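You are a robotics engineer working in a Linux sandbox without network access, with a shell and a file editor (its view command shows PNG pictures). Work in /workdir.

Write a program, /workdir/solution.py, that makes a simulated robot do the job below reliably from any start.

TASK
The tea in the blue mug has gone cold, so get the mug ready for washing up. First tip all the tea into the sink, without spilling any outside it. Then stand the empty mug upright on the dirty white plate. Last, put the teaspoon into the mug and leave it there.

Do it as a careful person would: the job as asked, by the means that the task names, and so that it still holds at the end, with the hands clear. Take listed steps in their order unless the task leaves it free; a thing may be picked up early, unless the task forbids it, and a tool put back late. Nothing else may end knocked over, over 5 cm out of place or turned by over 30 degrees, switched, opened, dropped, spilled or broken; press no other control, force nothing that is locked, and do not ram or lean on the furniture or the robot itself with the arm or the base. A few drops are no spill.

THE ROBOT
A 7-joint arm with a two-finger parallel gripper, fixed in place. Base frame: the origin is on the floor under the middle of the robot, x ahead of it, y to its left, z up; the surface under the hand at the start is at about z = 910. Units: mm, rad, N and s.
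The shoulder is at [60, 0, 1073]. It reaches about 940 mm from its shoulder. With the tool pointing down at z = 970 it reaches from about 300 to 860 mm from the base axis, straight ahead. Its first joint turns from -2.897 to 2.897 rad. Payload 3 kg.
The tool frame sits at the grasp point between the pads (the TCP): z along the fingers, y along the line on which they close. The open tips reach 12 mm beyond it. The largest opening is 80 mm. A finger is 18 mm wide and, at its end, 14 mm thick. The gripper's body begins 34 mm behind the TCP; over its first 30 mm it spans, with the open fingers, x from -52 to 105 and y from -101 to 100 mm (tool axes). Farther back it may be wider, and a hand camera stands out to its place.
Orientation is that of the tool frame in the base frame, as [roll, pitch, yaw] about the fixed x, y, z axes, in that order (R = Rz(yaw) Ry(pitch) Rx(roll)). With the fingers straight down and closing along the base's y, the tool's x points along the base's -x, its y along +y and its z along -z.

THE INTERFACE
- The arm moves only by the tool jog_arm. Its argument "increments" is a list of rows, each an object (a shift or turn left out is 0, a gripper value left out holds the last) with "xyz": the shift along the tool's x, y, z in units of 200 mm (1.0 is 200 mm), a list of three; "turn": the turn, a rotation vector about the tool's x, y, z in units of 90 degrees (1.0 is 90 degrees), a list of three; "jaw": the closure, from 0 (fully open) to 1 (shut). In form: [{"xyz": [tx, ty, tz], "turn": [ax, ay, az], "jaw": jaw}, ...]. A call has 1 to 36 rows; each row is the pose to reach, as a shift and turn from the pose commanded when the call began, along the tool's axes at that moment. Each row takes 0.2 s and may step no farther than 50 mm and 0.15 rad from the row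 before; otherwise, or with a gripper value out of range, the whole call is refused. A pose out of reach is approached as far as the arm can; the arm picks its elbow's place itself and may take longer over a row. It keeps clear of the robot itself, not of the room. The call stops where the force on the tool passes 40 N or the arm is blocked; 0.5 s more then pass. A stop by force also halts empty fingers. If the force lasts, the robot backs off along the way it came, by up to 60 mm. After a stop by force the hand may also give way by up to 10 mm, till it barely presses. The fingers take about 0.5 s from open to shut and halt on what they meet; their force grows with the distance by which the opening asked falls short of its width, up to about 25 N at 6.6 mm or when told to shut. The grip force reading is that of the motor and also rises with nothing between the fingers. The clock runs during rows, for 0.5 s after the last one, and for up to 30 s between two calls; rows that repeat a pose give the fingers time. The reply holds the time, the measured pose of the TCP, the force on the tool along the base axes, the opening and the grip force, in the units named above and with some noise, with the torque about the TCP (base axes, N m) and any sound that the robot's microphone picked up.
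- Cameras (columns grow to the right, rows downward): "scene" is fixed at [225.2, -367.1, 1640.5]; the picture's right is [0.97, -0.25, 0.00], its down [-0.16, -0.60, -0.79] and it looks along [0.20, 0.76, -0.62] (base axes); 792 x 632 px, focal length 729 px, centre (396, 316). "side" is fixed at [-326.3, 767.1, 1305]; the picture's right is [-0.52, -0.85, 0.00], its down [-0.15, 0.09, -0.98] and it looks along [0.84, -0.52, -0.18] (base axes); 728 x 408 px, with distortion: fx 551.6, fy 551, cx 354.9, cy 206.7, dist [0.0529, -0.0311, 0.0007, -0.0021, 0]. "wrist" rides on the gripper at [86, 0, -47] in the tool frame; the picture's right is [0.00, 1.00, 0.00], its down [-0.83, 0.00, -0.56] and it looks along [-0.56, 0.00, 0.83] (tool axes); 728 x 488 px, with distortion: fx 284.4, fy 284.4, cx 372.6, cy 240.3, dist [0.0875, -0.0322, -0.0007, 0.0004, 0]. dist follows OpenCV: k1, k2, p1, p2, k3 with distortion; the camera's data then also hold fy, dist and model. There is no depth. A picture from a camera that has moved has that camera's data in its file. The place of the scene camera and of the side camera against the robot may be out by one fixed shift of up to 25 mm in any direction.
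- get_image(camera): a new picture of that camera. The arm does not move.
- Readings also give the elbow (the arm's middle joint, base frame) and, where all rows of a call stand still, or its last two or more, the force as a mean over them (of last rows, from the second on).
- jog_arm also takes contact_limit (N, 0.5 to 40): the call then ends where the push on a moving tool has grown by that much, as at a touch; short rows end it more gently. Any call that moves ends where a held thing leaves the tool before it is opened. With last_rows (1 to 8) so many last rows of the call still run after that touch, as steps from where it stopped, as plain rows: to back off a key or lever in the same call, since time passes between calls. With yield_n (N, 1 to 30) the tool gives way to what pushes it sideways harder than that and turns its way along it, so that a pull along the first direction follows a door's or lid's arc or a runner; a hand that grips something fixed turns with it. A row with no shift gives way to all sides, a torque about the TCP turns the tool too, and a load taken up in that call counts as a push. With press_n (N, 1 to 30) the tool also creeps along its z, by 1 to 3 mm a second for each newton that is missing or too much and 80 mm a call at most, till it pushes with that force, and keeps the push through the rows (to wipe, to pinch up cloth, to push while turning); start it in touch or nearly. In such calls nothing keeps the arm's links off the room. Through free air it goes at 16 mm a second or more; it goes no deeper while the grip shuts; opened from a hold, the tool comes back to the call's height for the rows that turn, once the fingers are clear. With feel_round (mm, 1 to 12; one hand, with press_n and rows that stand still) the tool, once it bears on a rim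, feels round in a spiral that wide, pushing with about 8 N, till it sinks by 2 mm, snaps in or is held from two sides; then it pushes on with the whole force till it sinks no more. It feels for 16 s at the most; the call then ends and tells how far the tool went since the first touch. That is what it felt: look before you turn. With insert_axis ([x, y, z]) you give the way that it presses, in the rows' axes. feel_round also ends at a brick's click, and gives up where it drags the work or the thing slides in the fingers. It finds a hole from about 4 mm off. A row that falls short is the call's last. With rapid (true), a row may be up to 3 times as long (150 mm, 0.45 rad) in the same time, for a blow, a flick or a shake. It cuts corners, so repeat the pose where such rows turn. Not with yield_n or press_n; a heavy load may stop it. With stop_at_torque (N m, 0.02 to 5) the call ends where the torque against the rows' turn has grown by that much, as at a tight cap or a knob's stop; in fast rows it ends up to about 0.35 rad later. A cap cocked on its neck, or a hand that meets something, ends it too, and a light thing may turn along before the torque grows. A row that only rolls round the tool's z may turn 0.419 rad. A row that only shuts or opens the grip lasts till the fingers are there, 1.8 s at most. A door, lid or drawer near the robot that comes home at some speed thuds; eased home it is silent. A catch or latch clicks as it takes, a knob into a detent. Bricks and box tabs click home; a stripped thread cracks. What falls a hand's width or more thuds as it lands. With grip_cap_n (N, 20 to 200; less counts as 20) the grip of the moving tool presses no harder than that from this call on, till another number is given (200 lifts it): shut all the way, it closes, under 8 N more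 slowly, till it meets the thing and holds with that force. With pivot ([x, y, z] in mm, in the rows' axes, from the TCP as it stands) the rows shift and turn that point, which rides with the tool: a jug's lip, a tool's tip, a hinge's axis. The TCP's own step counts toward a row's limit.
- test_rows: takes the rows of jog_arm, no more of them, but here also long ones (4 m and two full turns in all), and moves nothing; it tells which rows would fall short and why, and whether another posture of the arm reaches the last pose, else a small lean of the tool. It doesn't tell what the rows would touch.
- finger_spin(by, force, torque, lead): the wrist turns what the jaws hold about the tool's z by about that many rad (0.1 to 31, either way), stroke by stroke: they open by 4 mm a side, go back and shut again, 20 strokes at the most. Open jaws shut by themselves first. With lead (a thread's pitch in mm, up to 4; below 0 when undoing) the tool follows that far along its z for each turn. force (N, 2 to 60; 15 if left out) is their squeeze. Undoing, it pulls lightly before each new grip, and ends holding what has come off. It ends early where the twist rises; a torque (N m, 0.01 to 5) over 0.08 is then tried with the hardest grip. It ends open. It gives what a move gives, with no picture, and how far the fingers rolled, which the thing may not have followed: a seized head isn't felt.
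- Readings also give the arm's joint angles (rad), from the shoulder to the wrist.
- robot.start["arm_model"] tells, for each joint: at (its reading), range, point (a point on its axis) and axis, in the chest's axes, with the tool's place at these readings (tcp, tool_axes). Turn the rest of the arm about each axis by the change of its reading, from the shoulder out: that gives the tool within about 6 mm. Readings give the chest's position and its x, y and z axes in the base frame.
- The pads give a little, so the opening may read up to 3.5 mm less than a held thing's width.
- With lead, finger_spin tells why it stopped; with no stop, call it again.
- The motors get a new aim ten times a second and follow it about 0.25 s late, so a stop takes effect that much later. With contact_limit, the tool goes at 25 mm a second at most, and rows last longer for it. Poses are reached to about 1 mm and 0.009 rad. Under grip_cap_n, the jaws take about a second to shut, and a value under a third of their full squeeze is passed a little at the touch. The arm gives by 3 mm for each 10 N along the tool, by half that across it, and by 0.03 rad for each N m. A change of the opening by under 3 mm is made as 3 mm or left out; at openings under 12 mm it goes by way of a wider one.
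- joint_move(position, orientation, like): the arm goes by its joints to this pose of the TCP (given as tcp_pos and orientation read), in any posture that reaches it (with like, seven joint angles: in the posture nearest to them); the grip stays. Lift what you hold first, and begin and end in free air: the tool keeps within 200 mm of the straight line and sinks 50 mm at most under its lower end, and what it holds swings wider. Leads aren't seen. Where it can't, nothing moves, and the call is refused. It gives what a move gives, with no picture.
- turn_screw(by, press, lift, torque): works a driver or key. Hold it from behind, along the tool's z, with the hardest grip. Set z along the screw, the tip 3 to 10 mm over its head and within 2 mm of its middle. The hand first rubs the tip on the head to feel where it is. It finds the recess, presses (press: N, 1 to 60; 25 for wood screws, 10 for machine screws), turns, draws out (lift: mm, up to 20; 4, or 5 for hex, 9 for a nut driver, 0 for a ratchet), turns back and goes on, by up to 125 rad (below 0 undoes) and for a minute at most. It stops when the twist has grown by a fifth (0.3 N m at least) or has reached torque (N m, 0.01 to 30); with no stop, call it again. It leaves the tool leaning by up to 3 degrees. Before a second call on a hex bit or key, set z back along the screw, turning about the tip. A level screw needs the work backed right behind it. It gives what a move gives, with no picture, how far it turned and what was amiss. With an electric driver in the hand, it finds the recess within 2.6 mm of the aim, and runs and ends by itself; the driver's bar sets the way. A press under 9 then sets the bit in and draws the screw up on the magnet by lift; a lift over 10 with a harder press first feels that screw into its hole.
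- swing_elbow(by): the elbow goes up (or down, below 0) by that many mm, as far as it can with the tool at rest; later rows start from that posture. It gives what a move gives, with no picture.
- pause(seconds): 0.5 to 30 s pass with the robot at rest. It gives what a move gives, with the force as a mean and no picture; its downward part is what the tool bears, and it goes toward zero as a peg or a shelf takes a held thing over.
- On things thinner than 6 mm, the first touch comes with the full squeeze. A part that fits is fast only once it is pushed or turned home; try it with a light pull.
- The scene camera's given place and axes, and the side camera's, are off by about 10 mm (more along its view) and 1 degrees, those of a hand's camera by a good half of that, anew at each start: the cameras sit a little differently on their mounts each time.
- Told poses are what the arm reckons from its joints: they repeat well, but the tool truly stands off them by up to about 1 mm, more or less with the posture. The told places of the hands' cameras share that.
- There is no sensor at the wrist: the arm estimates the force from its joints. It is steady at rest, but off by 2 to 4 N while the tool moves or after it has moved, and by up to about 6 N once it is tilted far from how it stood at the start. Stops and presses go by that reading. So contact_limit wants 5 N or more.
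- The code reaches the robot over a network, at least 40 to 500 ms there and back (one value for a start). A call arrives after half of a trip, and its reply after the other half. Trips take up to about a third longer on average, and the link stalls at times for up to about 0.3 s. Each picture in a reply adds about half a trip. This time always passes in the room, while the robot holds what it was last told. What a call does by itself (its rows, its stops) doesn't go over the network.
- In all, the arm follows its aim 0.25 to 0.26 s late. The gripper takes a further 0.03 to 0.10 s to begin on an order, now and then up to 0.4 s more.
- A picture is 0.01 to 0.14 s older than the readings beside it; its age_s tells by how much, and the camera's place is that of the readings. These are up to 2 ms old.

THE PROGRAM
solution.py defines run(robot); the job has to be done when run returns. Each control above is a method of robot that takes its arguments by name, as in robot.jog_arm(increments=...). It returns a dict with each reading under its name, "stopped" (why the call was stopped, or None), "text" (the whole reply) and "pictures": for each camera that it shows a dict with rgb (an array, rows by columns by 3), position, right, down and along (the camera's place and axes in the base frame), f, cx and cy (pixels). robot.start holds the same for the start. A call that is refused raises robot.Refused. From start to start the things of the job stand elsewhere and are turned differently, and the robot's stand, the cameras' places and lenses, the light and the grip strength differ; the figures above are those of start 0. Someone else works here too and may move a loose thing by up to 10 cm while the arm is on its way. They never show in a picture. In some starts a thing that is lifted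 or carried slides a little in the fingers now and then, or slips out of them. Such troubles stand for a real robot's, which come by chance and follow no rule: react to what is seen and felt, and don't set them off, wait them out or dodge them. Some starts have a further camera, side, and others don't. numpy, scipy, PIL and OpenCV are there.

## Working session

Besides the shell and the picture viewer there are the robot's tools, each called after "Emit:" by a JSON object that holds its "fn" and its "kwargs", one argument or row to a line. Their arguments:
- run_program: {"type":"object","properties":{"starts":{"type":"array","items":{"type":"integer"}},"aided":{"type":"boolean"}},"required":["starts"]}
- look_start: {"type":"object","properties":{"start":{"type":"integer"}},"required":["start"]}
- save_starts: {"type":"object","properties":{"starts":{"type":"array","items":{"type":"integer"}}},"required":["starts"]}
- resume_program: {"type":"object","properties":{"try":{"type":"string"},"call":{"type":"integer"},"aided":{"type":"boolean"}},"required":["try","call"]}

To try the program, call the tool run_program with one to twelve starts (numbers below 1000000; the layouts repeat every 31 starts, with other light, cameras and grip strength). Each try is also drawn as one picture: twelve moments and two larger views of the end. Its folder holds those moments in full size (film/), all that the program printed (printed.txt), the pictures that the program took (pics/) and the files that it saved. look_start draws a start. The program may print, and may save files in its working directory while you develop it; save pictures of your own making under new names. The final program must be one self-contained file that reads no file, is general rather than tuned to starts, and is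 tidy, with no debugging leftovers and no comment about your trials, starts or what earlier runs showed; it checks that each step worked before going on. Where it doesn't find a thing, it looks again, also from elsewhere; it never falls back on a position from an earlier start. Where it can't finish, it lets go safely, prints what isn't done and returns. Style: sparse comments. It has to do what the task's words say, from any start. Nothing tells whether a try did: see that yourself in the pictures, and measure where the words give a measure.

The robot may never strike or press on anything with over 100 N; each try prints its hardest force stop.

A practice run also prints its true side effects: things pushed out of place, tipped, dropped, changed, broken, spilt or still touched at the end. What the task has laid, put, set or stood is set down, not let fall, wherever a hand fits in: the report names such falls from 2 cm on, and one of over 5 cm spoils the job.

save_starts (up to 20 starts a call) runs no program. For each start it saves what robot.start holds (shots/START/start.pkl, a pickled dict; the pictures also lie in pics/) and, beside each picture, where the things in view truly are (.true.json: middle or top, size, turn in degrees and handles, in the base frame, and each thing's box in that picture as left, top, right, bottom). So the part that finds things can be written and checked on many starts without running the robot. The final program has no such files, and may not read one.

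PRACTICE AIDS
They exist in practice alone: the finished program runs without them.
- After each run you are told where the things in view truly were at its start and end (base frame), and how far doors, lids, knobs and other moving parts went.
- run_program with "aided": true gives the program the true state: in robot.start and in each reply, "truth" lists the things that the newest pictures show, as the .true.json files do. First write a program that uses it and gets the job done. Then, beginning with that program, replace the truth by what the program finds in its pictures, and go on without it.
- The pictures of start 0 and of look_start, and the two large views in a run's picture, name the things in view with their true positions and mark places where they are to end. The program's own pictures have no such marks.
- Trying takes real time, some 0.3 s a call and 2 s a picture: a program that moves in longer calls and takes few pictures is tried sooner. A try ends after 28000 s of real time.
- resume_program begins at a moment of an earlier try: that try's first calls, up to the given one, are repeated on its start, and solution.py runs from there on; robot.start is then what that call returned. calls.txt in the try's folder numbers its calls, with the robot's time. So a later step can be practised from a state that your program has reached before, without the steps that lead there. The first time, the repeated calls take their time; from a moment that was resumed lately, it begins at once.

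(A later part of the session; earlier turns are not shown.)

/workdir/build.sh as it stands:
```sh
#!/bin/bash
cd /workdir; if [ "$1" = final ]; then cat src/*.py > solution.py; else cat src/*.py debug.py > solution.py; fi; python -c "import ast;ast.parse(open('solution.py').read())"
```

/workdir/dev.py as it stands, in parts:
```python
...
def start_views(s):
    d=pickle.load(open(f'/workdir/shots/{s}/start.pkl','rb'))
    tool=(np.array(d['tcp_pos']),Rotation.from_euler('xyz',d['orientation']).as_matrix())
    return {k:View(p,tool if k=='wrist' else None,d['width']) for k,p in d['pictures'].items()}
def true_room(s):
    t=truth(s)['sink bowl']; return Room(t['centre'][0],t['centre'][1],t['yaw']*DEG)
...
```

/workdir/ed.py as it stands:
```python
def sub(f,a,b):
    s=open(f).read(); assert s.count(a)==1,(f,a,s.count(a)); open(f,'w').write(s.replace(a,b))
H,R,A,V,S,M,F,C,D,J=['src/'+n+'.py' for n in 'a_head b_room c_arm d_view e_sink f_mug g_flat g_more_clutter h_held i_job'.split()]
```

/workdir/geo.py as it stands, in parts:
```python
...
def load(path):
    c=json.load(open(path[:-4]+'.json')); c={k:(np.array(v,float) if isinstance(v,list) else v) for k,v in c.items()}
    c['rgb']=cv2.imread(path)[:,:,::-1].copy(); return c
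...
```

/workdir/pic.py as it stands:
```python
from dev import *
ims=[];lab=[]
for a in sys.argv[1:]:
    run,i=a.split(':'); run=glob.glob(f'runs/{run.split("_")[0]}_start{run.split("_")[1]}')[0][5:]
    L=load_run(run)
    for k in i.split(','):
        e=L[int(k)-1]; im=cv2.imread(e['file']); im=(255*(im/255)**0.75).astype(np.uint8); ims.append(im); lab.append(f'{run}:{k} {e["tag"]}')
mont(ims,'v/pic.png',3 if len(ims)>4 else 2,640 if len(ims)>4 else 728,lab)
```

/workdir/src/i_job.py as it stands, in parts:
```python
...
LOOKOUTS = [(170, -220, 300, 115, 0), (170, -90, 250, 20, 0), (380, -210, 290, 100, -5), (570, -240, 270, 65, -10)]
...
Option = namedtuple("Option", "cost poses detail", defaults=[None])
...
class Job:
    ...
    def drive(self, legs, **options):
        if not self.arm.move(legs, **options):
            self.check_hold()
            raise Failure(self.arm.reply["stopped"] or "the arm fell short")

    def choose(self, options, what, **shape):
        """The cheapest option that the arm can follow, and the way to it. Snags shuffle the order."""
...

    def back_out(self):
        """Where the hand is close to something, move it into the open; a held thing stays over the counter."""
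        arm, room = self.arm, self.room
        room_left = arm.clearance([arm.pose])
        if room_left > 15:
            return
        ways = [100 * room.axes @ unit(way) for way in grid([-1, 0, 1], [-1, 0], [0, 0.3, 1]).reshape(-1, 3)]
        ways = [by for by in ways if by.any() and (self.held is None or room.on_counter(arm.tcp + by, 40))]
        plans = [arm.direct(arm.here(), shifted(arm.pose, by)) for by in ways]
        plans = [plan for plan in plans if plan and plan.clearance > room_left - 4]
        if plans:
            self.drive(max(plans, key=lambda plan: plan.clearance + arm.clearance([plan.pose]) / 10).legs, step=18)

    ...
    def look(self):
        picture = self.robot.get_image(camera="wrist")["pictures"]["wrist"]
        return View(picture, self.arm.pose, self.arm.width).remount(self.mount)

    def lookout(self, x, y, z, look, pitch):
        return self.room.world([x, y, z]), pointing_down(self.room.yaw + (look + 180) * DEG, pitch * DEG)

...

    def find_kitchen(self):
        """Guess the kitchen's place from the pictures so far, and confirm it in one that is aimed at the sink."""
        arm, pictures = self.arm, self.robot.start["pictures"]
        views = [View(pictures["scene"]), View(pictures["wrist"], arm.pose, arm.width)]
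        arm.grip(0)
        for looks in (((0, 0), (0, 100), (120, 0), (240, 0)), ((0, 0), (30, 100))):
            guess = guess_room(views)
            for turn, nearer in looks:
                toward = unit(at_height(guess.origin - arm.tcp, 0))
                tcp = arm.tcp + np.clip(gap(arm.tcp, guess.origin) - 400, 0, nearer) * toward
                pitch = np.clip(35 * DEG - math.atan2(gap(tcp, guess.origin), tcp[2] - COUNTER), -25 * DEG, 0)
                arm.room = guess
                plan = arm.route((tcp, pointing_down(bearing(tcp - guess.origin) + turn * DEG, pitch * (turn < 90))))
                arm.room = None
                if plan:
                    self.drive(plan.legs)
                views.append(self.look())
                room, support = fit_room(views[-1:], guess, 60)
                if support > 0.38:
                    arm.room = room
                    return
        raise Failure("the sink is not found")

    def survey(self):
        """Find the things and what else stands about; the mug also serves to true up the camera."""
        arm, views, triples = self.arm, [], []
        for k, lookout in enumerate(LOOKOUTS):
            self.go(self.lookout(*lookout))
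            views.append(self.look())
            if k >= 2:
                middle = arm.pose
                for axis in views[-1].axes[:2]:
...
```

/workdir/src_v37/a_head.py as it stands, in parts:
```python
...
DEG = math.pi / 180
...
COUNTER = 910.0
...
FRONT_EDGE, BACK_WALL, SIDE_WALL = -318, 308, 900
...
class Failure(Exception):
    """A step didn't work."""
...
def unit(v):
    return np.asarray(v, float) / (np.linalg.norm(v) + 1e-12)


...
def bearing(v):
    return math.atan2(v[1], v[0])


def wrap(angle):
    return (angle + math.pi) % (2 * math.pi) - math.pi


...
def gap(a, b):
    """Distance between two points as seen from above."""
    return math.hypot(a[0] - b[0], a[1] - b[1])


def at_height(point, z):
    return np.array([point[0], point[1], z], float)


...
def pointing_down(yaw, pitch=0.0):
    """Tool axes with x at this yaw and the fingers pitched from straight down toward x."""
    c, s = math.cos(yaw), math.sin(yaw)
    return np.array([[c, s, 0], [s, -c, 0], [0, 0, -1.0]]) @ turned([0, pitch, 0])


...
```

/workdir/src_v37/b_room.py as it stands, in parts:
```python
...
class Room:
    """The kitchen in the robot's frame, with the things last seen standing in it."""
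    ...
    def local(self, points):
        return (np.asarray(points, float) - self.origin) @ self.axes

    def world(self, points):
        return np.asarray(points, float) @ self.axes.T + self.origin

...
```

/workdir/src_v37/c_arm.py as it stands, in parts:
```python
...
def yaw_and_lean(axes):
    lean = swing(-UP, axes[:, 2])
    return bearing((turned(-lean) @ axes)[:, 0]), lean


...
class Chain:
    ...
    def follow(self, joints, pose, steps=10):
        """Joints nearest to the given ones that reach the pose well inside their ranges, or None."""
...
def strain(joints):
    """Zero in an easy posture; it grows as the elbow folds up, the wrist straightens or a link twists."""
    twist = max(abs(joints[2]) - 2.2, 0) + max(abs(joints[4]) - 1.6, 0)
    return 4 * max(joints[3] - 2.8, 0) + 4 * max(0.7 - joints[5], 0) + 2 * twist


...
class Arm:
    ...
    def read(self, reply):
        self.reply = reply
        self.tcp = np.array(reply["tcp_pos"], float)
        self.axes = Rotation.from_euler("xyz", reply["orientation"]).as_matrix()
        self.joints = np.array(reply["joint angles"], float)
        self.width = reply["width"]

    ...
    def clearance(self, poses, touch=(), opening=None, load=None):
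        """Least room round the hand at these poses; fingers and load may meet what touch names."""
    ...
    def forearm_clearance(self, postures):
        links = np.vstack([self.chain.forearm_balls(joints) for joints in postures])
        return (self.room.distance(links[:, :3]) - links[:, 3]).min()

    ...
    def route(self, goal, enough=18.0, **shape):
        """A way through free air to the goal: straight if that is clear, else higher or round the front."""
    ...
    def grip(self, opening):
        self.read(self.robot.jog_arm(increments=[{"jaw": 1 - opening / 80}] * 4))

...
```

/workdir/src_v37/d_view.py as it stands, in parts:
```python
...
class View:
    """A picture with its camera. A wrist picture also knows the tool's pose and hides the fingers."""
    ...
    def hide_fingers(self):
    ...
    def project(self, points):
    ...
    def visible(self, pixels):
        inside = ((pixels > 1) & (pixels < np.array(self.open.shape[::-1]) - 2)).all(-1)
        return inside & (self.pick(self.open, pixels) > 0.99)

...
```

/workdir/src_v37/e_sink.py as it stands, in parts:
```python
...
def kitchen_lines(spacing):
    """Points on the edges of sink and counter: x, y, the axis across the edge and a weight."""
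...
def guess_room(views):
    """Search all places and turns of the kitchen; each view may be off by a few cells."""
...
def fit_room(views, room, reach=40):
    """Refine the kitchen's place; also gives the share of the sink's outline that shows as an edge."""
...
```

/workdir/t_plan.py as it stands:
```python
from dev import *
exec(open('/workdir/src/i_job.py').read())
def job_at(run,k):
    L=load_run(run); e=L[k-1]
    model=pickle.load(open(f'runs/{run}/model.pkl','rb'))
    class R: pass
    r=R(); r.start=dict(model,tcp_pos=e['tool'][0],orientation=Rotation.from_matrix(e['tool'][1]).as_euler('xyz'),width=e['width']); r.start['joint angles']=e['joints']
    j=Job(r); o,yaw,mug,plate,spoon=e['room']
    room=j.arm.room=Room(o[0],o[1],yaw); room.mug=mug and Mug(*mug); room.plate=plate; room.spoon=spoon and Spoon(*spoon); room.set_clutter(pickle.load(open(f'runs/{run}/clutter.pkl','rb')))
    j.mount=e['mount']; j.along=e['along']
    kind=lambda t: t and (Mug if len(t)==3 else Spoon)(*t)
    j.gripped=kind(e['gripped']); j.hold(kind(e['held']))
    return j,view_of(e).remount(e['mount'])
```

```bash
cd /workdir && cat > /tmp/t3.py <<'EOF'
import sys; sys.path.insert(0,'/workdir')
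from t_plan import *
s=159
d=pickle.load(open(f'shots/{s}/start.pkl','rb'))
class R: start=d
job=Job(R); arm=job.arm
vs=start_views(s); tr=true_room(s)
guess=guess_room([vs['scene'],vs['wrist']])
print('true',tr.origin,tr.yaw/DEG,'guess',guess.origin,wrap(guess.yaw)/DEG)
print('tcp',arm.tcp,'local',tr.local(arm.tcp),guess.local(arm.tcp),'yaw',yaw_and_lean(arm.axes)[0]/DEG, arm.joints.round(2).tolist())
arm.width=0
for name,room in (('guess',guess),('true',tr)):
    arm.room=room
    print(name,'clear',arm.clearance([arm.pose]),'forearm',arm.forearm_clearance([arm.joints]))
    for turn,nearer in ((0, 0), (0, 100), (120, 0), (240, 0),(30,100)):
        toward = unit(at_height(room.origin - arm.tcp, 0))
        tcp = arm.tcp + np.clip(gap(arm.tcp, room.origin) - 400, 0, nearer) * toward
        pitch = np.clip(35 * DEG - math.atan2(gap(tcp, room.origin), tcp[2] - COUNTER), -25 * DEG, 0)
        goal=(tcp, pointing_down(bearing(tcp - room.origin) + turn * DEG, pitch * (turn < 90)))
        plan=arm.route(goal)
        print('  ',turn,nearer,round(pitch/DEG),'goal clear',round(arm.clearance([goal])),plan and (len(plan.legs),plan.clearance))
for k in ('scene','wrist','side'):
    r,sup=fit_room([vs[k]],guess,60); print(k,r.origin,wrap(r.yaw)/DEG,sup)
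EOF
python /tmp/t3.py
```

```text
true [257. 637. 910.] -45.0 guess [282. 610. 910.] -45.00000000000005
tcp [ 420.8  337.4 1283.6] local [327.7 -96.  373.6] [290.9 -94.6 373.6] yaw 179.96604345059157 [0.71, -0.18, 0.03, 1.73, 0.01, 1.6, 0.75]
guess clear -3.1427370557285386 forearm 91.69855775735465
   0 0 -4 goal clear -18 None
   0 100 -4 goal clear -18 None
   120 0 -4 goal clear 6 (2, np.float64(4.292605973556306))
   240 0 -4 goal clear -4 None
   30 100 -4 goal clear -32 None
true clear -16.65272860449045 forearm 92.039522962778
   0 0 -7 goal clear -18 None
   0 100 -7 goal clear -18 None
   120 0 -7 goal clear 7 (1, np.float64(-16.648065878573107))
   240 0 -7 goal clear -17 None
   30 100 -7 goal clear -33 None
scene [262.2 593.  910. ] -46.67999999999994 0.5764331210191083
wrist [262.2 635.5 910. ] -45.24000000000004 0.3471337579617834
side [284.8 584.5 910. ] -45.720000000000006 0.33121019108280253
```

Emit:
{"fn": "save_starts", "kwargs": {
  "starts": [300,301,302,303,304,305,306,307,308,309,310,311,312,313,314,315,316,317,318,319]
}}

```text
shots/300: start.pkl, pics/000_scene.true.json, pics/000_wrist.true.json, pics/000_side.true.json
shots/301: start.pkl, pics/000_scene.true.json, pics/000_wrist.true.json, pics/000_side.true.json
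shots/302: start.pkl, pics/000_scene.true.json, pics/000_wrist.true.json, pics/000_side.true.json
shots/303: start.pkl, pics/000_scene.true.json, pics/000_wrist.true.json, pics/000_side.true.json
shots/304: start.pkl, pics/000_scene.true.json, pics/000_wrist.true.json, pics/000_side.true.json
shots/305: start.pkl, pics/000_scene.true.json, pics/000_wrist.true.json, pics/000_side.true.json
shots/306: start.pkl, pics/000_scene.true.json, pics/000_wrist.true.json, pics/000_side.true.json
shots/307: start.pkl, pics/000_scene.true.json, pics/000_wrist.true.json, pics/000_side.true.json
shots/308: start.pkl, pics/000_scene.true.json, pics/000_wrist.true.json, pics/000_side.true.json
shots/309: start.pkl, pics/000_scene.true.json, pics/000_wrist.true.json, pics/000_side.true.json
shots/310: start.pkl, pics/000_scene.true.json, pics/000_wrist.true.json, pics/000_side.true.json
shots/311: start.pkl, pics/000_scene.true.json, pics/000_wrist.true.json, pics/000_side.true.json
shots/312: start.pkl, pics/000_scene.true.json, pics/000_wrist.true.json, pics/000_side.true.json
shots/313: start.pkl, pics/000_scene.true.json, pics/000_wrist.true.json, pics/000_side.true.json
shots/314: start.pkl, pics/000_scene.true.json, pics/000_wrist.true.json, pics/000_side.true.json
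shots/315: start.pkl, pics/000_scene.true.json, pics/000_wrist.true.json, pics/000_side.true.json
shots/316: start.pkl, pics/000_scene.true.json, pics/000_wrist.true.json, pics/000_side.true.json
shots/317: start.pkl, pics/000_scene.true.json, pics/000_wrist.true.json, pics/000_side.true.json
shots/318: start.pkl, pics/000_scene.true.json, pics/000_wrist.true.json, pics/000_side.true.json
shots/319: start.pkl, pics/000_scene.true.json, pics/000_wrist.true.json, pics/000_side.true.json
```

Emit:
{"fn": "save_starts", "kwargs": {
  "starts": [320,321,322,323,324,325,326,327,328,329,330,331,332,333,334,335,336,337,338,339]
}}

```text
shots/320: start.pkl, pics/000_scene.true.json, pics/000_wrist.true.json, pics/000_side.true.json
shots/321: start.pkl, pics/000_scene.true.json, pics/000_wrist.true.json, pics/000_side.true.json
shots/322: start.pkl, pics/000_scene.true.json, pics/000_wrist.true.json, pics/000_side.true.json
shots/323: start.pkl, pics/000_scene.true.json, pics/000_wrist.true.json, pics/000_side.true.json
shots/324: start.pkl, pics/000_scene.true.json, pics/000_wrist.true.json, pics/000_side.true.json
shots/325: start.pkl, pics/000_scene.true.json, pics/000_wrist.true.json, pics/000_side.true.json
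shots/326: start.pkl, pics/000_scene.true.json, pics/000_wrist.true.json, pics/000_side.true.json
shots/327: start.pkl, pics/000_scene.true.json, pics/000_wrist.true.json, pics/000_side.true.json
shots/328: start.pkl, pics/000_scene.true.json, pics/000_wrist.true.json, pics/000_side.true.json
shots/329: start.pkl, pics/000_scene.true.json, pics/000_wrist.true.json, pics/000_side.true.json
shots/330: start.pkl, pics/000_scene.true.json, pics/000_wrist.true.json, pics/000_side.true.json
shots/331: start.pkl, pics/000_scene.true.json, pics/000_wrist.true.json, pics/000_side.true.json
shots/332: start.pkl, pics/000_scene.true.json, pics/000_wrist.true.json, pics/000_side.true.json
shots/333: start.pkl, pics/000_scene.true.json, pics/000_wrist.true.json, pics/000_side.true.json
shots/334: start.pkl, pics/000_scene.true.json, pics/000_wrist.true.json, pics/000_side.true.json
shots/335: start.pkl, pics/000_scene.true.json, pics/000_wrist.true.json, pics/000_side.true.json
shots/336: start.pkl, pics/000_scene.true.json, pics/000_wrist.true.json, pics/000_side.true.json
shots/337: start.pkl, pics/000_scene.true.json, pics/000_wrist.true.json, pics/000_side.true.json
shots/338: start.pkl, pics/000_scene.true.json, pics/000_wrist.true.json, pics/000_side.true.json
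shots/339: start.pkl, pics/000_scene.true.json, pics/000_wrist.true.json, pics/000_side.true.json
```

```bash
cd /workdir && cat > /tmp/e.py <<'EOF'
import sys; sys.path.insert(0,'/workdir')
from ed import *
s=open(J).read()
i=s.index('    def find_kitchen(self):'); j=s.index('    def survey(self):')
s=s[:i]+'''    def aim_at_sink(self, turn, nearer):
        """Turn the camera to the sink, or past it, from a roomy place near where the hand began."""
        arm, room, options = self.arm, self.room, []
        began = np.array(self.robot.start["tcp_pos"], float)
        place = began + np.clip(gap(began, room.origin) - 400, 0, nearer) * unit(at_height(room.origin - began, 0))
        for aside, back in itertools.product((0, -70, 70), (0, 50, 100, 150, 200)):
            tcp = place + room.axes @ [aside, -back, 0]
            pitch = np.clip(35 * DEG - math.atan2(gap(tcp, room.origin), tcp[2] - COUNTER), -25 * DEG, 0)
            pose = tcp, pointing_down(bearing(tcp - room.origin) + turn * DEG, pitch * (turn < 90))
            options.append(Option((back + abs(aside)) / 100 + max(50 - arm.clearance([pose]), 0) / 15, [pose]))
        self.back_out(45)
        with contextlib.suppress(NoWay):
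            self.drive(self.choose(options, "a view of the sink")[1].legs)

    def find_kitchen(self):
        """Guess the kitchen's place from the pictures so far, and confirm it in one that is aimed at the sink."""
        arm, pictures = self.arm, self.robot.start["pictures"]
        arm.grip(0)
        views = [View(pictures["scene"]), self.look()]
        for looks in (((0, 0), (0, 100), (120, 0), (240, 0)), ((0, 0), (30, 100))):
            guess = guess_room(views)
            for turn, nearer in looks:
                arm.room = guess
                try:
                    self.aim_at_sink(turn, nearer)
                finally:
                    arm.room = None
                views.append(self.look())
                room, support = fit_room(views[-1:], guess, 60)
                if support > 0.38:
                    arm.room = room
                    return
        raise Failure("the sink is not found")

'''+s[j:]
open(J,'w').write(s)
sub(J,'''    def back_out(self):''','''    def back_out(self, enough=15.0):''')
sub(J,'''        if room_left > 15:
            return
        ways''','''        if room_left > enough:
            return
        ways''')
EOF
python /tmp/e.py; sed -n '/def find_kitchen/,/raise Failure("the sink is not found")/p' src_v37/i_job.py | head -8
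```

```text
    def find_kitchen(self):
        """Guess the kitchen's place from the pictures so far, and confirm it in one that is aimed at the sink."""
        arm, pictures = self.arm, self.robot.start["pictures"]
        views = [View(pictures["scene"]), View(pictures["wrist"], arm.pose, arm.width)]
        arm.grip(0)
        for looks in (((0, 0), (0, 100), (120, 0), (240, 0)), ((0, 0), (30, 100))):
            guess = guess_room(views)
            for turn, nearer in looks:
```

```bash
cd /workdir && cat > t_aim.py <<'EOF'
from t_plan import *
cache=pickle.load(open('guesses.pkl','rb')) if os.path.exists('guesses.pkl') else {}
rows=[]
for s in sorted(int(x) for x in os.listdir('shots')):
    d=pickle.load(open(f'shots/{s}/start.pkl','rb'))
    class R: start=d
    job=Job(R); arm=job.arm; tr=true_room(s); vs=start_views(s)
    if s not in cache:
        g=guess_room([vs['scene'],vs['wrist']]); cache[s]=(g.origin[0],g.origin[1],g.yaw); pickle.dump(cache,open('guesses.pkl','wb'))
    guess=Room(*cache[s]); arm.width=0
    arm.room=tr; c0=arm.clearance([arm.pose]); l0=tr.local(arm.tcp); log=[]
    cam=(arm.axes.T@(vs['wrist'].origin-arm.tcp), vs['wrist'].axes@arm.axes)
    def drive(legs,**kw):
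        keep=arm.room; arm.room=tr
        for leg in legs:
            poses=[leg(u) for u in np.linspace(0,1,25)]
            for p in poses:
                j=arm.chain.follow(arm.joints,p); arm.joints=arm.joints if j is None else j
            log.append(round(arm.clearance(poses[1:])))
        arm.tcp,arm.axes=legs[-1](1); arm.room=keep
    job.drive=drive; arm.room=guess
    job.aim_at_sink(0,0)
    v=vs['wrist']; v.origin=arm.tcp+arm.axes@cam[0]; v.axes=cam[1]@arm.axes.T; v.open[:]=1; v.tool=arm.pose; v.opening=0; v.hide_fingers()
    L=kitchen_lines(10); L=L[(np.abs(L[:,0])<=251)&(L[:,1]>FRONT_EDGE)&(L[:,1]<BACK_WALL)]
    vis=v.visible(v.project(tr.world(np.c_[L[:,:2],0*L[:,0]]))).mean()
    arm.room=tr
    nxt=arm.route(job.lookout(*LOOKOUTS[0]))
    rows.append((s,round(gap(guess.origin,tr.origin)),round(wrap(guess.yaw-tr.yaw)/DEG),l0.round().tolist(),round(c0),log,tr.local(arm.tcp).round().tolist(),round(vis,2),round(strain(arm.joints),1),nxt and round(nxt.clearance)))
for r in rows:
    if r[4]<40 or not r[5] or min(r[5])<25 or r[7]<0.8 or r[1]>45 or not r[9] or r[8]>0.3: print(*r)
print(len(rows),'min vis',min(r[7] for r in rows),'max guess err',max(r[1] for r in rows),max(abs(r[2]) for r in rows))
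EOF
time python t_aim.py
```

```text
3 39 0 [320.0, -148.0, 370.0] 25 [31] [320.0, -198.0, 370.0] 0.86 0 82
34 45 -3 [415.0, -161.0, 383.0] 38 [44] [412.0, -211.0, 383.0] 0.96 0 92
35 28 0 [478.0, -135.0, 362.0] 13 [17, 63] [478.0, -185.0, 362.0] 1.0 0 66
38 9 0 [261.0, -126.0, 408.0] 38 [41, 47] [261.0, -176.0, 408.0] 0.88 0 56
159 37 0 [328.0, -96.0, 374.0] -17 [-17, 73] [328.0, -196.0, 374.0] 0.84 0 77
322 17 0 [375.0, -161.0, 369.0] 38 [35] [375.0, -161.0, 369.0] 0.96 0 41
101 min vis 0.84 max guess err 45 3
real	5m18.128s
user	4m43.455s
sys	0m39.891s
```

```bash
cd /workdir && awk 'length>120 {print FILENAME":"FNR": "$0}' src/*.py; ./build.sh; cp -r src src_v39
```

```text
(no output)
```

Emit:
{"fn": "run_program", "kwargs": {
  "starts": [159,170,171,172,173,174,175,176,177,178,179,180],
  "aided": false
}}

```text
start 159: the program ran to its end; ended at 261 s after 102 calls; force stops 0; side effects: none; picture: runs/042_start159/film.png
truly, at the start (base frame, mm): mug middle [408.0, 377.0, 957.0], turned 45.0 degrees; sink bowl middle [257.0, 637.0, 752.0], turned -45.0 degrees; side plate middle [477.0, 146.0, 920.0], turned 85.0 degrees; teaspoon middle [651.0, 228.0, 917.0], turned -35.0 degrees; soap pump middle [594.0, 559.0, 1037.0], slid to -0.0 (shut 0.0, open 13.0); tap spout middle [367.0, 747.0, 1182.0], turned to 0.0 degrees (shut 0.0, open 60.0); dish brush middle [672.0, 389.0, 930.0], turned 135.0 degrees; washing-up liquid middle [740.0, 471.0, 1022.0], turned -35.0 degrees
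truly, at the end (base frame, mm): mug middle [467.0, 162.0, 964.0], turned 120.0 degrees; sink bowl middle [257.0, 637.0, 752.0], turned -45.0 degrees; side plate middle [477.0, 146.0, 920.0], turned 85.0 degrees; teaspoon middle [476.0, 167.0, 986.0], turned -90.0 degrees; steel milk jug middle [720.0, -15.0, 965.0], turned -145.0 degrees; lid middle [832.0, 68.0, 1111.0], turned -40.0 degrees; dish brush middle [672.0, 389.0, 930.0], turned 135.0 degrees; long life milk carton middle [832.0, 68.0, 1011.0], turned -40.0 degrees
truly, parts that move: soap pump slides from 0 (shut) to 13 (open) mm: -0 at the start, -0 to -0 on the way, -0 at the end; tap spout turns from 0 (shut) to 60 (open) degrees: 0 at the start, 0 to 0 on the way, 0 at the end; tap lever turns from 0 (shut) to 40 (open) degrees: 0 at the start, 0 to 0 on the way, 0 at the end
Setback: the mug slid in the fingers

start 170: the program ran to its end; ended at 231 s after 104 calls; force stops 0; side effects: spilled 2 ml, and the words allow no drop; picture: runs/042_start170/film.png
truly, at the start (base frame, mm): mug middle [320.0, 351.0, 957.0], turned 145.0 degrees; sink bowl middle [257.0, 779.0, 752.0], turned -45.0 degrees; side plate middle [561.0, 257.0, 920.0], turned -83.0 degrees; teaspoon middle [483.0, 496.0, 917.0], turned 42.0 degrees
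truly, at the end (base frame, mm): mug middle [579.0, 266.0, 964.0], turned 26.0 degrees; sink bowl middle [257.0, 779.0, 752.0], turned -45.0 degrees; side plate middle [561.0, 257.0, 920.0], turned -83.0 degrees; teaspoon middle [569.0, 278.0, 986.0], turned -105.0 degrees; lid middle [832.0, 209.0, 1111.0], turned -40.0 degrees; steel milk jug middle [724.0, 130.0, 965.0], turned -145.0 degrees; long life milk carton middle [832.0, 209.0, 1011.0], turned -40.0 degrees; dish brush middle [672.0, 530.0, 930.0], turned 135.0 degrees; lid middle [832.0, 464.0, 1017.0], turned -45.0 degrees; tea tin middle [832.0, 464.0, 966.0], turned -45.0 degrees
truly, parts that move: tap spout turns from 0 (shut) to 60 (open) degrees: 0 at the start, 0 to 0 on the way, 0 at the end; soap pump slides from 0 (shut) to 13 (open) mm: -0 at the start, -0 to -0 on the way, -0 at the end; tap lever turns from 0 (shut) to 40 (open) degrees: 0 at the start, 0 to 0 on the way, 0 at the end
Setback: the mug slid in the fingers

start 171: the program ran to its end; ended at 236 s after 93 calls; force stops 0; side effects: none; picture: runs/042_start171/film.png
truly, at the start (base frame, mm): mug middle [344.0, 348.0, 957.0], turned -140.0 degrees; sink bowl middle [257.0, 708.0, 752.0], turned -45.0 degrees; side plate middle [483.0, 224.0, 920.0], turned 120.0 degrees; teaspoon middle [518.0, 471.0, 917.0], turned 97.0 degrees
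truly, at the end (base frame, mm): mug middle [501.0, 220.0, 964.0], turned -10.0 degrees; sink bowl middle [257.0, 708.0, 752.0], turned -45.0 degrees; side plate middle [483.0, 224.0, 920.0], turned 120.0 degrees; teaspoon middle [480.0, 241.0, 986.0], turned -69.0 degrees; lid middle [832.0, 139.0, 1111.0], turned -40.0 degrees; dish brush middle [672.0, 460.0, 930.0], turned 135.0 degrees; steel milk jug middle [716.0, 0.0, 965.0], turned -145.0 degrees; long life milk carton middle [832.0, 139.0, 1011.0], turned -40.0 degrees
truly, parts that move: tap spout turns from 0 (shut) to 60 (open) degrees: 0 at the start, 0 to 0 on the way, 0 at the end; soap pump slides from 0 (shut) to 13 (open) mm: -0 at the start, -0 to -0 on the way, -0 at the end; tap lever turns from 0 (shut) to 40 (open) degrees: 0 at the start, 0 to 0 on the way, 0 at the end

start 172: the program ran to its end; ended at 271 s after 122 calls; force stops 0; side effects: none; picture: runs/042_start172/film.png
truly, at the start (base frame, mm): mug middle [352.0, 290.0, 957.0], turned 141.0 degrees; sink bowl middle [328.0, 708.0, 752.0], turned -45.0 degrees; side plate middle [654.0, 193.0, 920.0], turned -50.0 degrees; teaspoon middle [506.0, 372.0, 917.0], turned 174.0 degrees
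truly, at the end (base frame, mm): mug middle [671.0, 206.0, 964.0], turned 32.0 degrees; sink bowl middle [328.0, 708.0, 752.0], turned -45.0 degrees; side plate middle [654.0, 193.0, 920.0], turned -50.0 degrees; teaspoon middle [670.0, 182.0, 986.0], turned 136.0 degrees; lid middle [902.0, 139.0, 1111.0], turned -40.0 degrees; steel milk jug middle [723.0, -12.0, 965.0], turned -145.0 degrees; long life milk carton middle [902.0, 139.0, 1011.0], turned -40.0 degrees; lid middle [902.0, 393.0, 1017.0], turned -45.0 degrees; tea tin middle [902.0, 393.0, 966.0], turned -45.0 degrees; dish brush middle [742.0, 460.0, 930.0], turned 135.0 degrees
truly, parts that move: tap spout turns from 0 (shut) to 60 (open) degrees: 0 at the start, 0 to 0 on the way, 0 at the end; soap pump slides from 0 (shut) to 13 (open) mm: -0 at the start, -0 to -0 on the way, -0 at the end; tap lever turns from 0 (shut) to 40 (open) degrees: 0 at the start, 0 to 0 on the way, 0 at the end; left service counter cupboard door turns from 0 (shut) to 94 (open) degrees: 0 at the start, 0 to 0 on the way, 0 at the end
Setback: the mug slid in the fingers
Setback: the mug slid in the fingers

start 173: the program ran to its end; ended at 208 s after 91 calls; force stops 0; side effects: none; picture: runs/042_start173/film.png
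truly, at the start (base frame, mm): mug middle [413.0, 340.0, 957.0], turned -117.0 degrees; sink bowl middle [257.0, 708.0, 752.0], turned -45.0 degrees; side plate middle [574.0, 203.0, 920.0], turned 7.0 degrees; teaspoon middle [509.0, 483.0, 917.0], turned 133.0 degrees; lid middle [832.0, 138.0, 1111.0], turned -40.0 degrees; dish brush middle [672.0, 459.0, 930.0], turned 135.0 degrees; soap pump middle [594.0, 630.0, 1037.0], slid to -0.0 (shut 0.0, open 13.0); lid middle [832.0, 393.0, 1017.0], turned -45.0 degrees
truly, at the end (base frame, mm): mug middle [591.0, 204.0, 964.0], turned 13.0 degrees; sink bowl middle [257.0, 708.0, 752.0], turned -45.0 degrees; side plate middle [574.0, 203.0, 920.0], turned 7.0 degrees; teaspoon middle [578.0, 217.0, 985.0], turned -104.0 degrees; lid middle [832.0, 138.0, 1111.0], turned -40.0 degrees; steel milk jug middle [724.0, 59.0, 965.0], turned -145.0 degrees; long life milk carton middle [832.0, 138.0, 1011.0], turned -40.0 degrees; dish brush middle [672.0, 459.0, 930.0], turned 135.0 degrees; lid middle [832.0, 393.0, 1017.0], turned -45.0 degrees; tea tin middle [832.0, 393.0, 966.0], turned -45.0 degrees
truly, parts that move: soap pump slides from 0 (shut) to 13 (open) mm: -0 at the start, -0 to -0 on the way, -0 at the end; tap spout turns from 0 (shut) to 60 (open) degrees: 0 at the start, 0 to 0 on the way, 0 at the end; tap lever turns from 0 (shut) to 40 (open) degrees: 0 at the start, 0 to 0 on the way, 0 at the end

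start 174: the program ran to its end; ended at 200 s after 81 calls; force stops 0; side effects: none; picture: runs/042_start174/film.png
truly, at the start (base frame, mm): mug middle [451.0, 480.0, 957.0], turned -142.0 degrees; sink bowl middle [257.0, 708.0, 752.0], turned -45.0 degrees; side plate middle [544.0, 144.0, 920.0], turned 56.0 degrees; teaspoon middle [467.0, 313.0, 917.0], turned 60.0 degrees
truly, at the end (base frame, mm): mug middle [558.0, 155.0, 964.0], turned 29.0 degrees; sink bowl middle [257.0, 708.0, 752.0], turned -45.0 degrees; side plate middle [544.0, 144.0, 920.0], turned 57.0 degrees; teaspoon middle [540.0, 165.0, 985.0], turned -91.0 degrees; steel milk jug middle [634.0, -31.0, 965.0], turned -145.0 degrees; lid middle [832.0, 139.0, 1111.0], turned -40.0 degrees; long life milk carton middle [832.0, 139.0, 1011.0], turned -40.0 degrees; lid middle [832.0, 393.0, 1017.0], turned -45.0 degrees; dish brush middle [672.0, 460.0, 930.0], turned 135.0 degrees
truly, parts that move: tap spout turns from 0 (shut) to 60 (open) degrees: 0 at the start, 0 to 0 on the way, 0 at the end; soap pump slides from 0 (shut) to 13 (open) mm: -0 at the start, -0 to -0 on the way, -0 at the end; tap lever turns from 0 (shut) to 40 (open) degrees: 0 at the start, 0 to 0 on the way, 0 at the end; left service counter cupboard door turns from 0 (shut) to 94 (open) degrees: 0 at the start, 0 to 0 on the way, 0 at the end

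start 175: the program ran to its end; ended at 211 s after 86 calls; force stops 0; side effects: none; picture: runs/042_start175/film.png
truly, at the start (base frame, mm): mug middle [361.0, 394.0, 957.0], turned 15.0 degrees; sink bowl middle [257.0, 779.0, 752.0], turned -45.0 degrees; side plate middle [641.0, 354.0, 920.0], turned -137.0 degrees; teaspoon middle [461.0, 522.0, 917.0], turned -86.0 degrees; steel milk jug middle [655.0, 61.0, 965.0], turned -145.0 degrees; lid middle [832.0, 209.0, 1111.0], turned -40.0 degrees; long life milk carton middle [832.0, 209.0, 1011.0], turned -40.0 degrees
truly, at the end (base frame, mm): mug middle [653.0, 369.0, 964.0], turned 45.0 degrees; sink bowl middle [257.0, 779.0, 752.0], turned -45.0 degrees; side plate middle [641.0, 354.0, 920.0], turned -137.0 degrees; teaspoon middle [636.0, 375.0, 986.0], turned -75.0 degrees; lid middle [832.0, 209.0, 1111.0], turned -40.0 degrees; long life milk carton middle [832.0, 209.0, 1011.0], turned -40.0 degrees; steel milk jug middle [655.0, 61.0, 965.0], turned -145.0 degrees; lid middle [832.0, 464.0, 1017.0], turned -45.0 degrees; dish brush middle [672.0, 530.0, 930.0], turned 135.0 degrees; tea tin middle [832.0, 464.0, 966.0], turned -45.0 degrees; washing-up liquid middle [740.0, 612.0, 1022.0], turned -35.0 degrees; soap pump middle [594.0, 701.0, 1037.0], slid to -0.0 (shut 0.0, open 13.0)
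truly, parts that move: tap spout turns from 0 (shut) to 60 (open) degrees: 0 at the start, 0 to 0 on the way, 0 at the end; soap pump slides from 0 (shut) to 13 (open) mm: -0 at the start, -0 to -0 on the way, -0 at the end; tap lever turns from 0 (shut) to 40 (open) degrees: 0 at the start, 0 to 0 on the way, 0 at the end

start 176: the program ran to its end; ended at 241 s after 96 calls; force stops 0; side effects: none; picture: runs/042_start176/film.png
truly, at the start (base frame, mm): mug middle [416.0, 456.0, 957.0], turned 45.0 degrees; sink bowl middle [257.0, 708.0, 752.0], turned -45.0 degrees; side plate middle [506.0, 251.0, 920.0], turned -104.0 degrees; teaspoon middle [502.0, 516.0, 918.0], turned -32.0 degrees; tap spout middle [367.0, 818.0, 1182.0], turned to 0.0 degrees (shut 0.0, open 60.0)
truly, at the end (base frame, mm): mug middle [524.0, 252.0, 964.0], turned -3.0 degrees; sink bowl middle [257.0, 708.0, 752.0], turned -45.0 degrees; side plate middle [506.0, 251.0, 920.0], turned -104.0 degrees; teaspoon middle [505.0, 272.0, 986.0], turned -96.0 degrees; steel milk jug middle [728.0, 63.0, 965.0], turned -145.0 degrees; dish brush middle [672.0, 460.0, 930.0], turned 135.0 degrees; lid middle [832.0, 139.0, 1111.0], turned -40.0 degrees; long life milk carton middle [832.0, 139.0, 1011.0], turned -40.0 degrees
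truly, parts that move: tap spout turns from 0 (shut) to 60 (open) degrees: 0 at the start, 0 to 0 on the way, 0 at the end; soap pump slides from 0 (shut) to 13 (open) mm: -0 at the start, -0 to -0 on the way, -0 at the end; tap lever turns from 0 (shut) to 40 (open) degrees: 0 at the start, 0 to 0 on the way, 0 at the end

start 177: the program ran to its end; ended at 227 s after 101 calls; force stops 0; side effects: none; picture: runs/042_start177/film.png
truly, at the start (base frame, mm): mug middle [501.0, 400.0, 957.0], turned -30.0 degrees; sink bowl middle [328.0, 708.0, 752.0], turned -45.0 degrees; side plate middle [616.0, 149.0, 920.0], turned -46.0 degrees; teaspoon middle [718.0, 375.0, 917.0], turned 145.0 degrees; steel milk jug middle [715.0, -20.0, 965.0], turned -145.0 degrees
truly, at the end (base frame, mm): mug middle [634.0, 150.0, 964.0], turned -12.0 degrees; sink bowl middle [328.0, 708.0, 752.0], turned -45.0 degrees; side plate middle [616.0, 149.0, 920.0], turned -46.0 degrees; teaspoon middle [609.0, 171.0, 985.0], turned -59.0 degrees; steel milk jug middle [715.0, -20.0, 965.0], turned -145.0 degrees; lid middle [902.0, 139.0, 1111.0], turned -40.0 degrees; long life milk carton middle [902.0, 139.0, 1011.0], turned -40.0 degrees; dish brush middle [742.0, 460.0, 930.0], turned 135.0 degrees
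truly, parts that move: tap spout turns from 0 (shut) to 60 (open) degrees: 0 at the start, 0 to 0 on the way, 0 at the end; soap pump slides from 0 (shut) to 13 (open) mm: -0 at the start, -0 to -0 on the way, -0 at the end; tap lever turns from 0 (shut) to 40 (open) degrees: 0 at the start, 0 to 0 on the way, 0 at the end
Setback: the mug slid in the fingers

start 178: the program ran to its end; ended at 190 s after 85 calls; force stops 0; side effects: none; picture: runs/042_start178/film.png
truly, at the start (base frame, mm): mug middle [407.0, 335.0, 957.0], turned -36.0 degrees; sink bowl middle [257.0, 708.0, 752.0], turned -45.0 degrees; side plate middle [535.0, 134.0, 920.0], turned -49.0 degrees; teaspoon middle [595.0, 418.0, 917.0], turned 115.0 degrees
truly, at the end (base frame, mm): mug middle [550.0, 130.0, 964.0], turned -15.0 degrees; sink bowl middle [257.0, 708.0, 752.0], turned -45.0 degrees; side plate middle [535.0, 134.0, 920.0], turned -49.0 degrees; teaspoon middle [546.0, 123.0, 985.0], turned 134.0 degrees; steel milk jug middle [672.0, 7.0, 965.0], turned -145.0 degrees; lid middle [832.0, 139.0, 1111.0], turned -40.0 degrees; long life milk carton middle [832.0, 139.0, 1011.0], turned -40.0 degrees
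truly, parts that move: tap spout turns from 0 (shut) to 60 (open) degrees: 0 at the start, 0 to 0 on the way, 0 at the end; soap pump slides from 0 (shut) to 13 (open) mm: -0 at the start, -0 to -0 on the way, -0 at the end; tap lever turns from 0 (shut) to 40 (open) degrees: 0 at the start, 0 to 0 on the way, 0 at the end

start 179: the program ran to its end; ended at 203 s after 86 calls; force stops 0; side effects: none; picture: runs/042_start179/film.png
truly, at the start (base frame, mm): mug middle [341.0, 347.0, 957.0], turned 175.0 degrees; sink bowl middle [257.0, 708.0, 752.0], turned -45.0 degrees; side plate middle [525.0, 192.0, 920.0], turned 130.0 degrees; teaspoon middle [502.0, 420.0, 917.0], turned 43.0 degrees
truly, at the end (base frame, mm): mug middle [543.0, 195.0, 964.0], turned 6.0 degrees; sink bowl middle [257.0, 708.0, 752.0], turned -45.0 degrees; side plate middle [525.0, 192.0, 920.0], turned 130.0 degrees; teaspoon middle [529.0, 211.0, 985.0], turned -106.0 degrees; lid middle [832.0, 138.0, 1111.0], turned -40.0 degrees; steel milk jug middle [723.0, -7.0, 965.0], turned -145.0 degrees; long life milk carton middle [832.0, 138.0, 1011.0], turned -40.0 degrees; dish brush middle [672.0, 459.0, 930.0], turned 135.0 degrees; lid middle [832.0, 393.0, 1017.0], turned -45.0 degrees
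truly, parts that move: tap spout turns from 0 (shut) to 60 (open) degrees: 0 at the start, 0 to 0 on the way, 0 at the end; soap pump slides from 0 (shut) to 13 (open) mm: -0 at the start, -0 to -0 on the way, -0 at the end; tap lever turns from 0 (shut) to 40 (open) degrees: 0 at the start, 0 to 0 on the way, 0 at the end

start 180: the program ran to its end; ended at 202 s after 89 calls; force stops 0; side effects: none; picture: runs/042_start180/film.png
truly, at the start (base frame, mm): mug middle [393.0, 398.0, 957.0], turned 106.0 degrees; sink bowl middle [257.0, 708.0, 752.0], turned -45.0 degrees; side plate middle [505.0, 230.0, 920.0], turned 43.0 degrees; teaspoon middle [564.0, 416.0, 917.0], turned 144.0 degrees; tap spout middle [367.0, 818.0, 1182.0], turned to 0.0 degrees (shut 0.0, open 60.0); soap pump middle [594.0, 630.0, 1037.0], slid to -0.0 (shut 0.0, open 13.0)
truly, at the end (base frame, mm): mug middle [524.0, 223.0, 964.0], turned -25.0 degrees; sink bowl middle [257.0, 708.0, 752.0], turned -45.0 degrees; side plate middle [505.0, 230.0, 920.0], turned 43.0 degrees; teaspoon middle [501.0, 250.0, 986.0], turned -74.0 degrees; steel milk jug middle [721.0, 57.0, 965.0], turned -145.0 degrees; lid middle [832.0, 138.0, 1111.0], turned -40.0 degrees; dish brush middle [672.0, 459.0, 930.0], turned 135.0 degrees; long life milk carton middle [832.0, 138.0, 1011.0], turned -40.0 degrees; lid middle [832.0, 393.0, 1017.0], turned -45.0 degrees
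truly, parts that move: tap spout turns from 0 (shut) to 60 (open) degrees: 0 at the start, 0 to 0 on the way, 0 at the end; soap pump slides from 0 (shut) to 13 (open) mm: -0 at the start, -0 to -0 on the way, -0 at the end; tap lever turns from 0 (shut) to 40 (open) degrees: 0 at the start, 0 to 0 on the way, 0 at the end
```

```bash
cd /workdir && cut -c1-140 runs/042_start170/trace.txt | sed -n '/take_mug t/,/inspect t/p'; cat runs/042_start170/printed.txt | tail -5; grep -l "spill" runs/*/printed.txt | head
```

```text
10 take_mug t 33.8
10    choose the mug n=17 cost 0.6 legs 1 clear 20 strain 0.0  0s
11     standing_mug [334.5 341.2 910. ] 0.78
11     standing_mug [334.5 341.2 910. ] 0.78
12     standing_mug [334.5 341.8 910. ] 0.76
12     standing_mug [334.5 341.8 910. ] 0.76
12     fit_mount [335.2 340.8 910. ] [ -4.3   3.2 -12.7   0.3   0.1  -0.5] 0.82
13     held_mug [-0.3  0.2  0. ] [-0.4 -0.3] 0.97 w36.0
14     held_mug [-0.6  1.5  1.1] [-0.6 -1.4] 0.97 w4.4
15     held_mug [-0.7  1.8  1.9] [-0.7 -1.6] 0.95 w4.2
15 pour t 72.7
16     held_mug [14.4  6.1 15.1] [-10.3  -4.4] 0.90 w5.6
16  FAIL in pour the mug slid in the fingers tcp [ 291.3 -221.8   90.5] w 5.6
16 free_hand t 76.4
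16 rest_mug t 76.4
16    choose a bare spot n=150 cost 0.4 legs 1 clear 22 strain 0.0  0s
16    touch_down 25.0 z 989.4 9s
17     standing_mug [342.9 416.4 910. ] 0.81
17     standing_mug [342.9 416.5 910. ] 0.81
17 take_mug t 87.3
17    choose the mug n=17 cost 0.5 legs 1 clear 20 strain 0.0  0s
18     standing_mug [343.2 416.1 910. ] 0.82
18     standing_mug [343.2 416.1 910. ] 0.82
19     standing_mug [343.  416.4 910. ] 0.82
19     standing_mug [343.  416.4 910. ] 0.82
19     fit_mount [344.1 417.4 910. ] [ -5.4   2.6 -13.1   0.4   0.2  -0.4] 0.82
20     held_mug [-0.1 -0.1 -1.9] [1.  0.3] 0.91 w35.6
21     held_mug [ 0.8  0.1 -3.2] [1.8 0.1] 0.94 w5.2
22     held_mug [ 1.2  0.7 -2.5] [ 1.6 -0.4] 0.87 w5.2
22 pour t 101.2
23     held_mug [ 1.5  0.4 -1. ] [ 0.7 -0.1] 0.93 w5.2
24     held_mug [ 1.5  0.7 -0.6] [ 0.5 -0.4] 1.00 w5.2
25     held_mug [ 0.4  0.5 -1.8] [ 1.5 -0.3] 0.94 w4.4
26     held_mug [1.3 0.7 0. ] [ 0.3 -0.4] 1.00 w4.2
26 stand_mug t 128.9
26    choose the plate n=36 cost 0.8 legs 2 clear 20 strain 0.0  0s
27     held_mug [1.1 1.  1. ] [-0.1 -0.7] 1.00 w4.2
28     held_mug [ 0.7  0.8 -1.2] [ 1.2 -0.5] 0.89 w4.2
29     held_mug [0.1 0.7 0.2] [ 0.5 -0.4] 0.90 w4.2
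30     held_mug [-0.4  1.   0.7] [ 0.1 -0.6] 0.96 w4.2
31     held_mug [-0.4  1.8  2. ] [-0.7 -1.4] 0.98 w4.2
31     find_plate [561.8 255.5 910. ] 0.92
31    touch_down 15.299999999999955 z 984.7 7s
32     standing_mug [563.2 257.6 916. ] 0.82
32     standing_mug [563.2 257.6 916. ] 0.82
32 inspect t 158.4
Setback: the mug slid in the fingers
```

View /workdir/runs/042_start170/film.png

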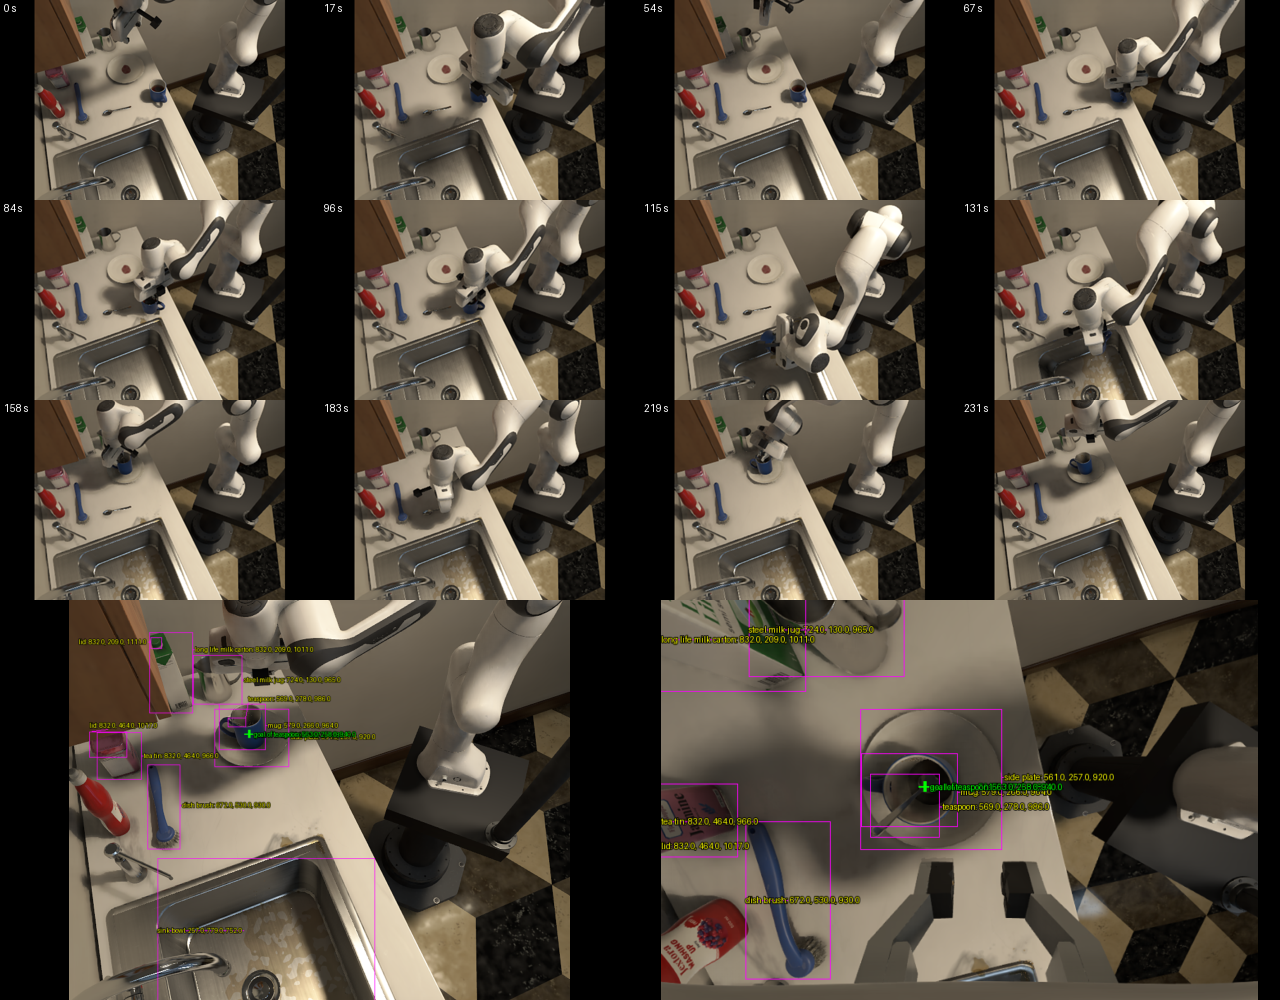

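```bash
cd /workdir && python pic.py 042_170:12,15,16,17,18,23
```

```text
(no output)
```

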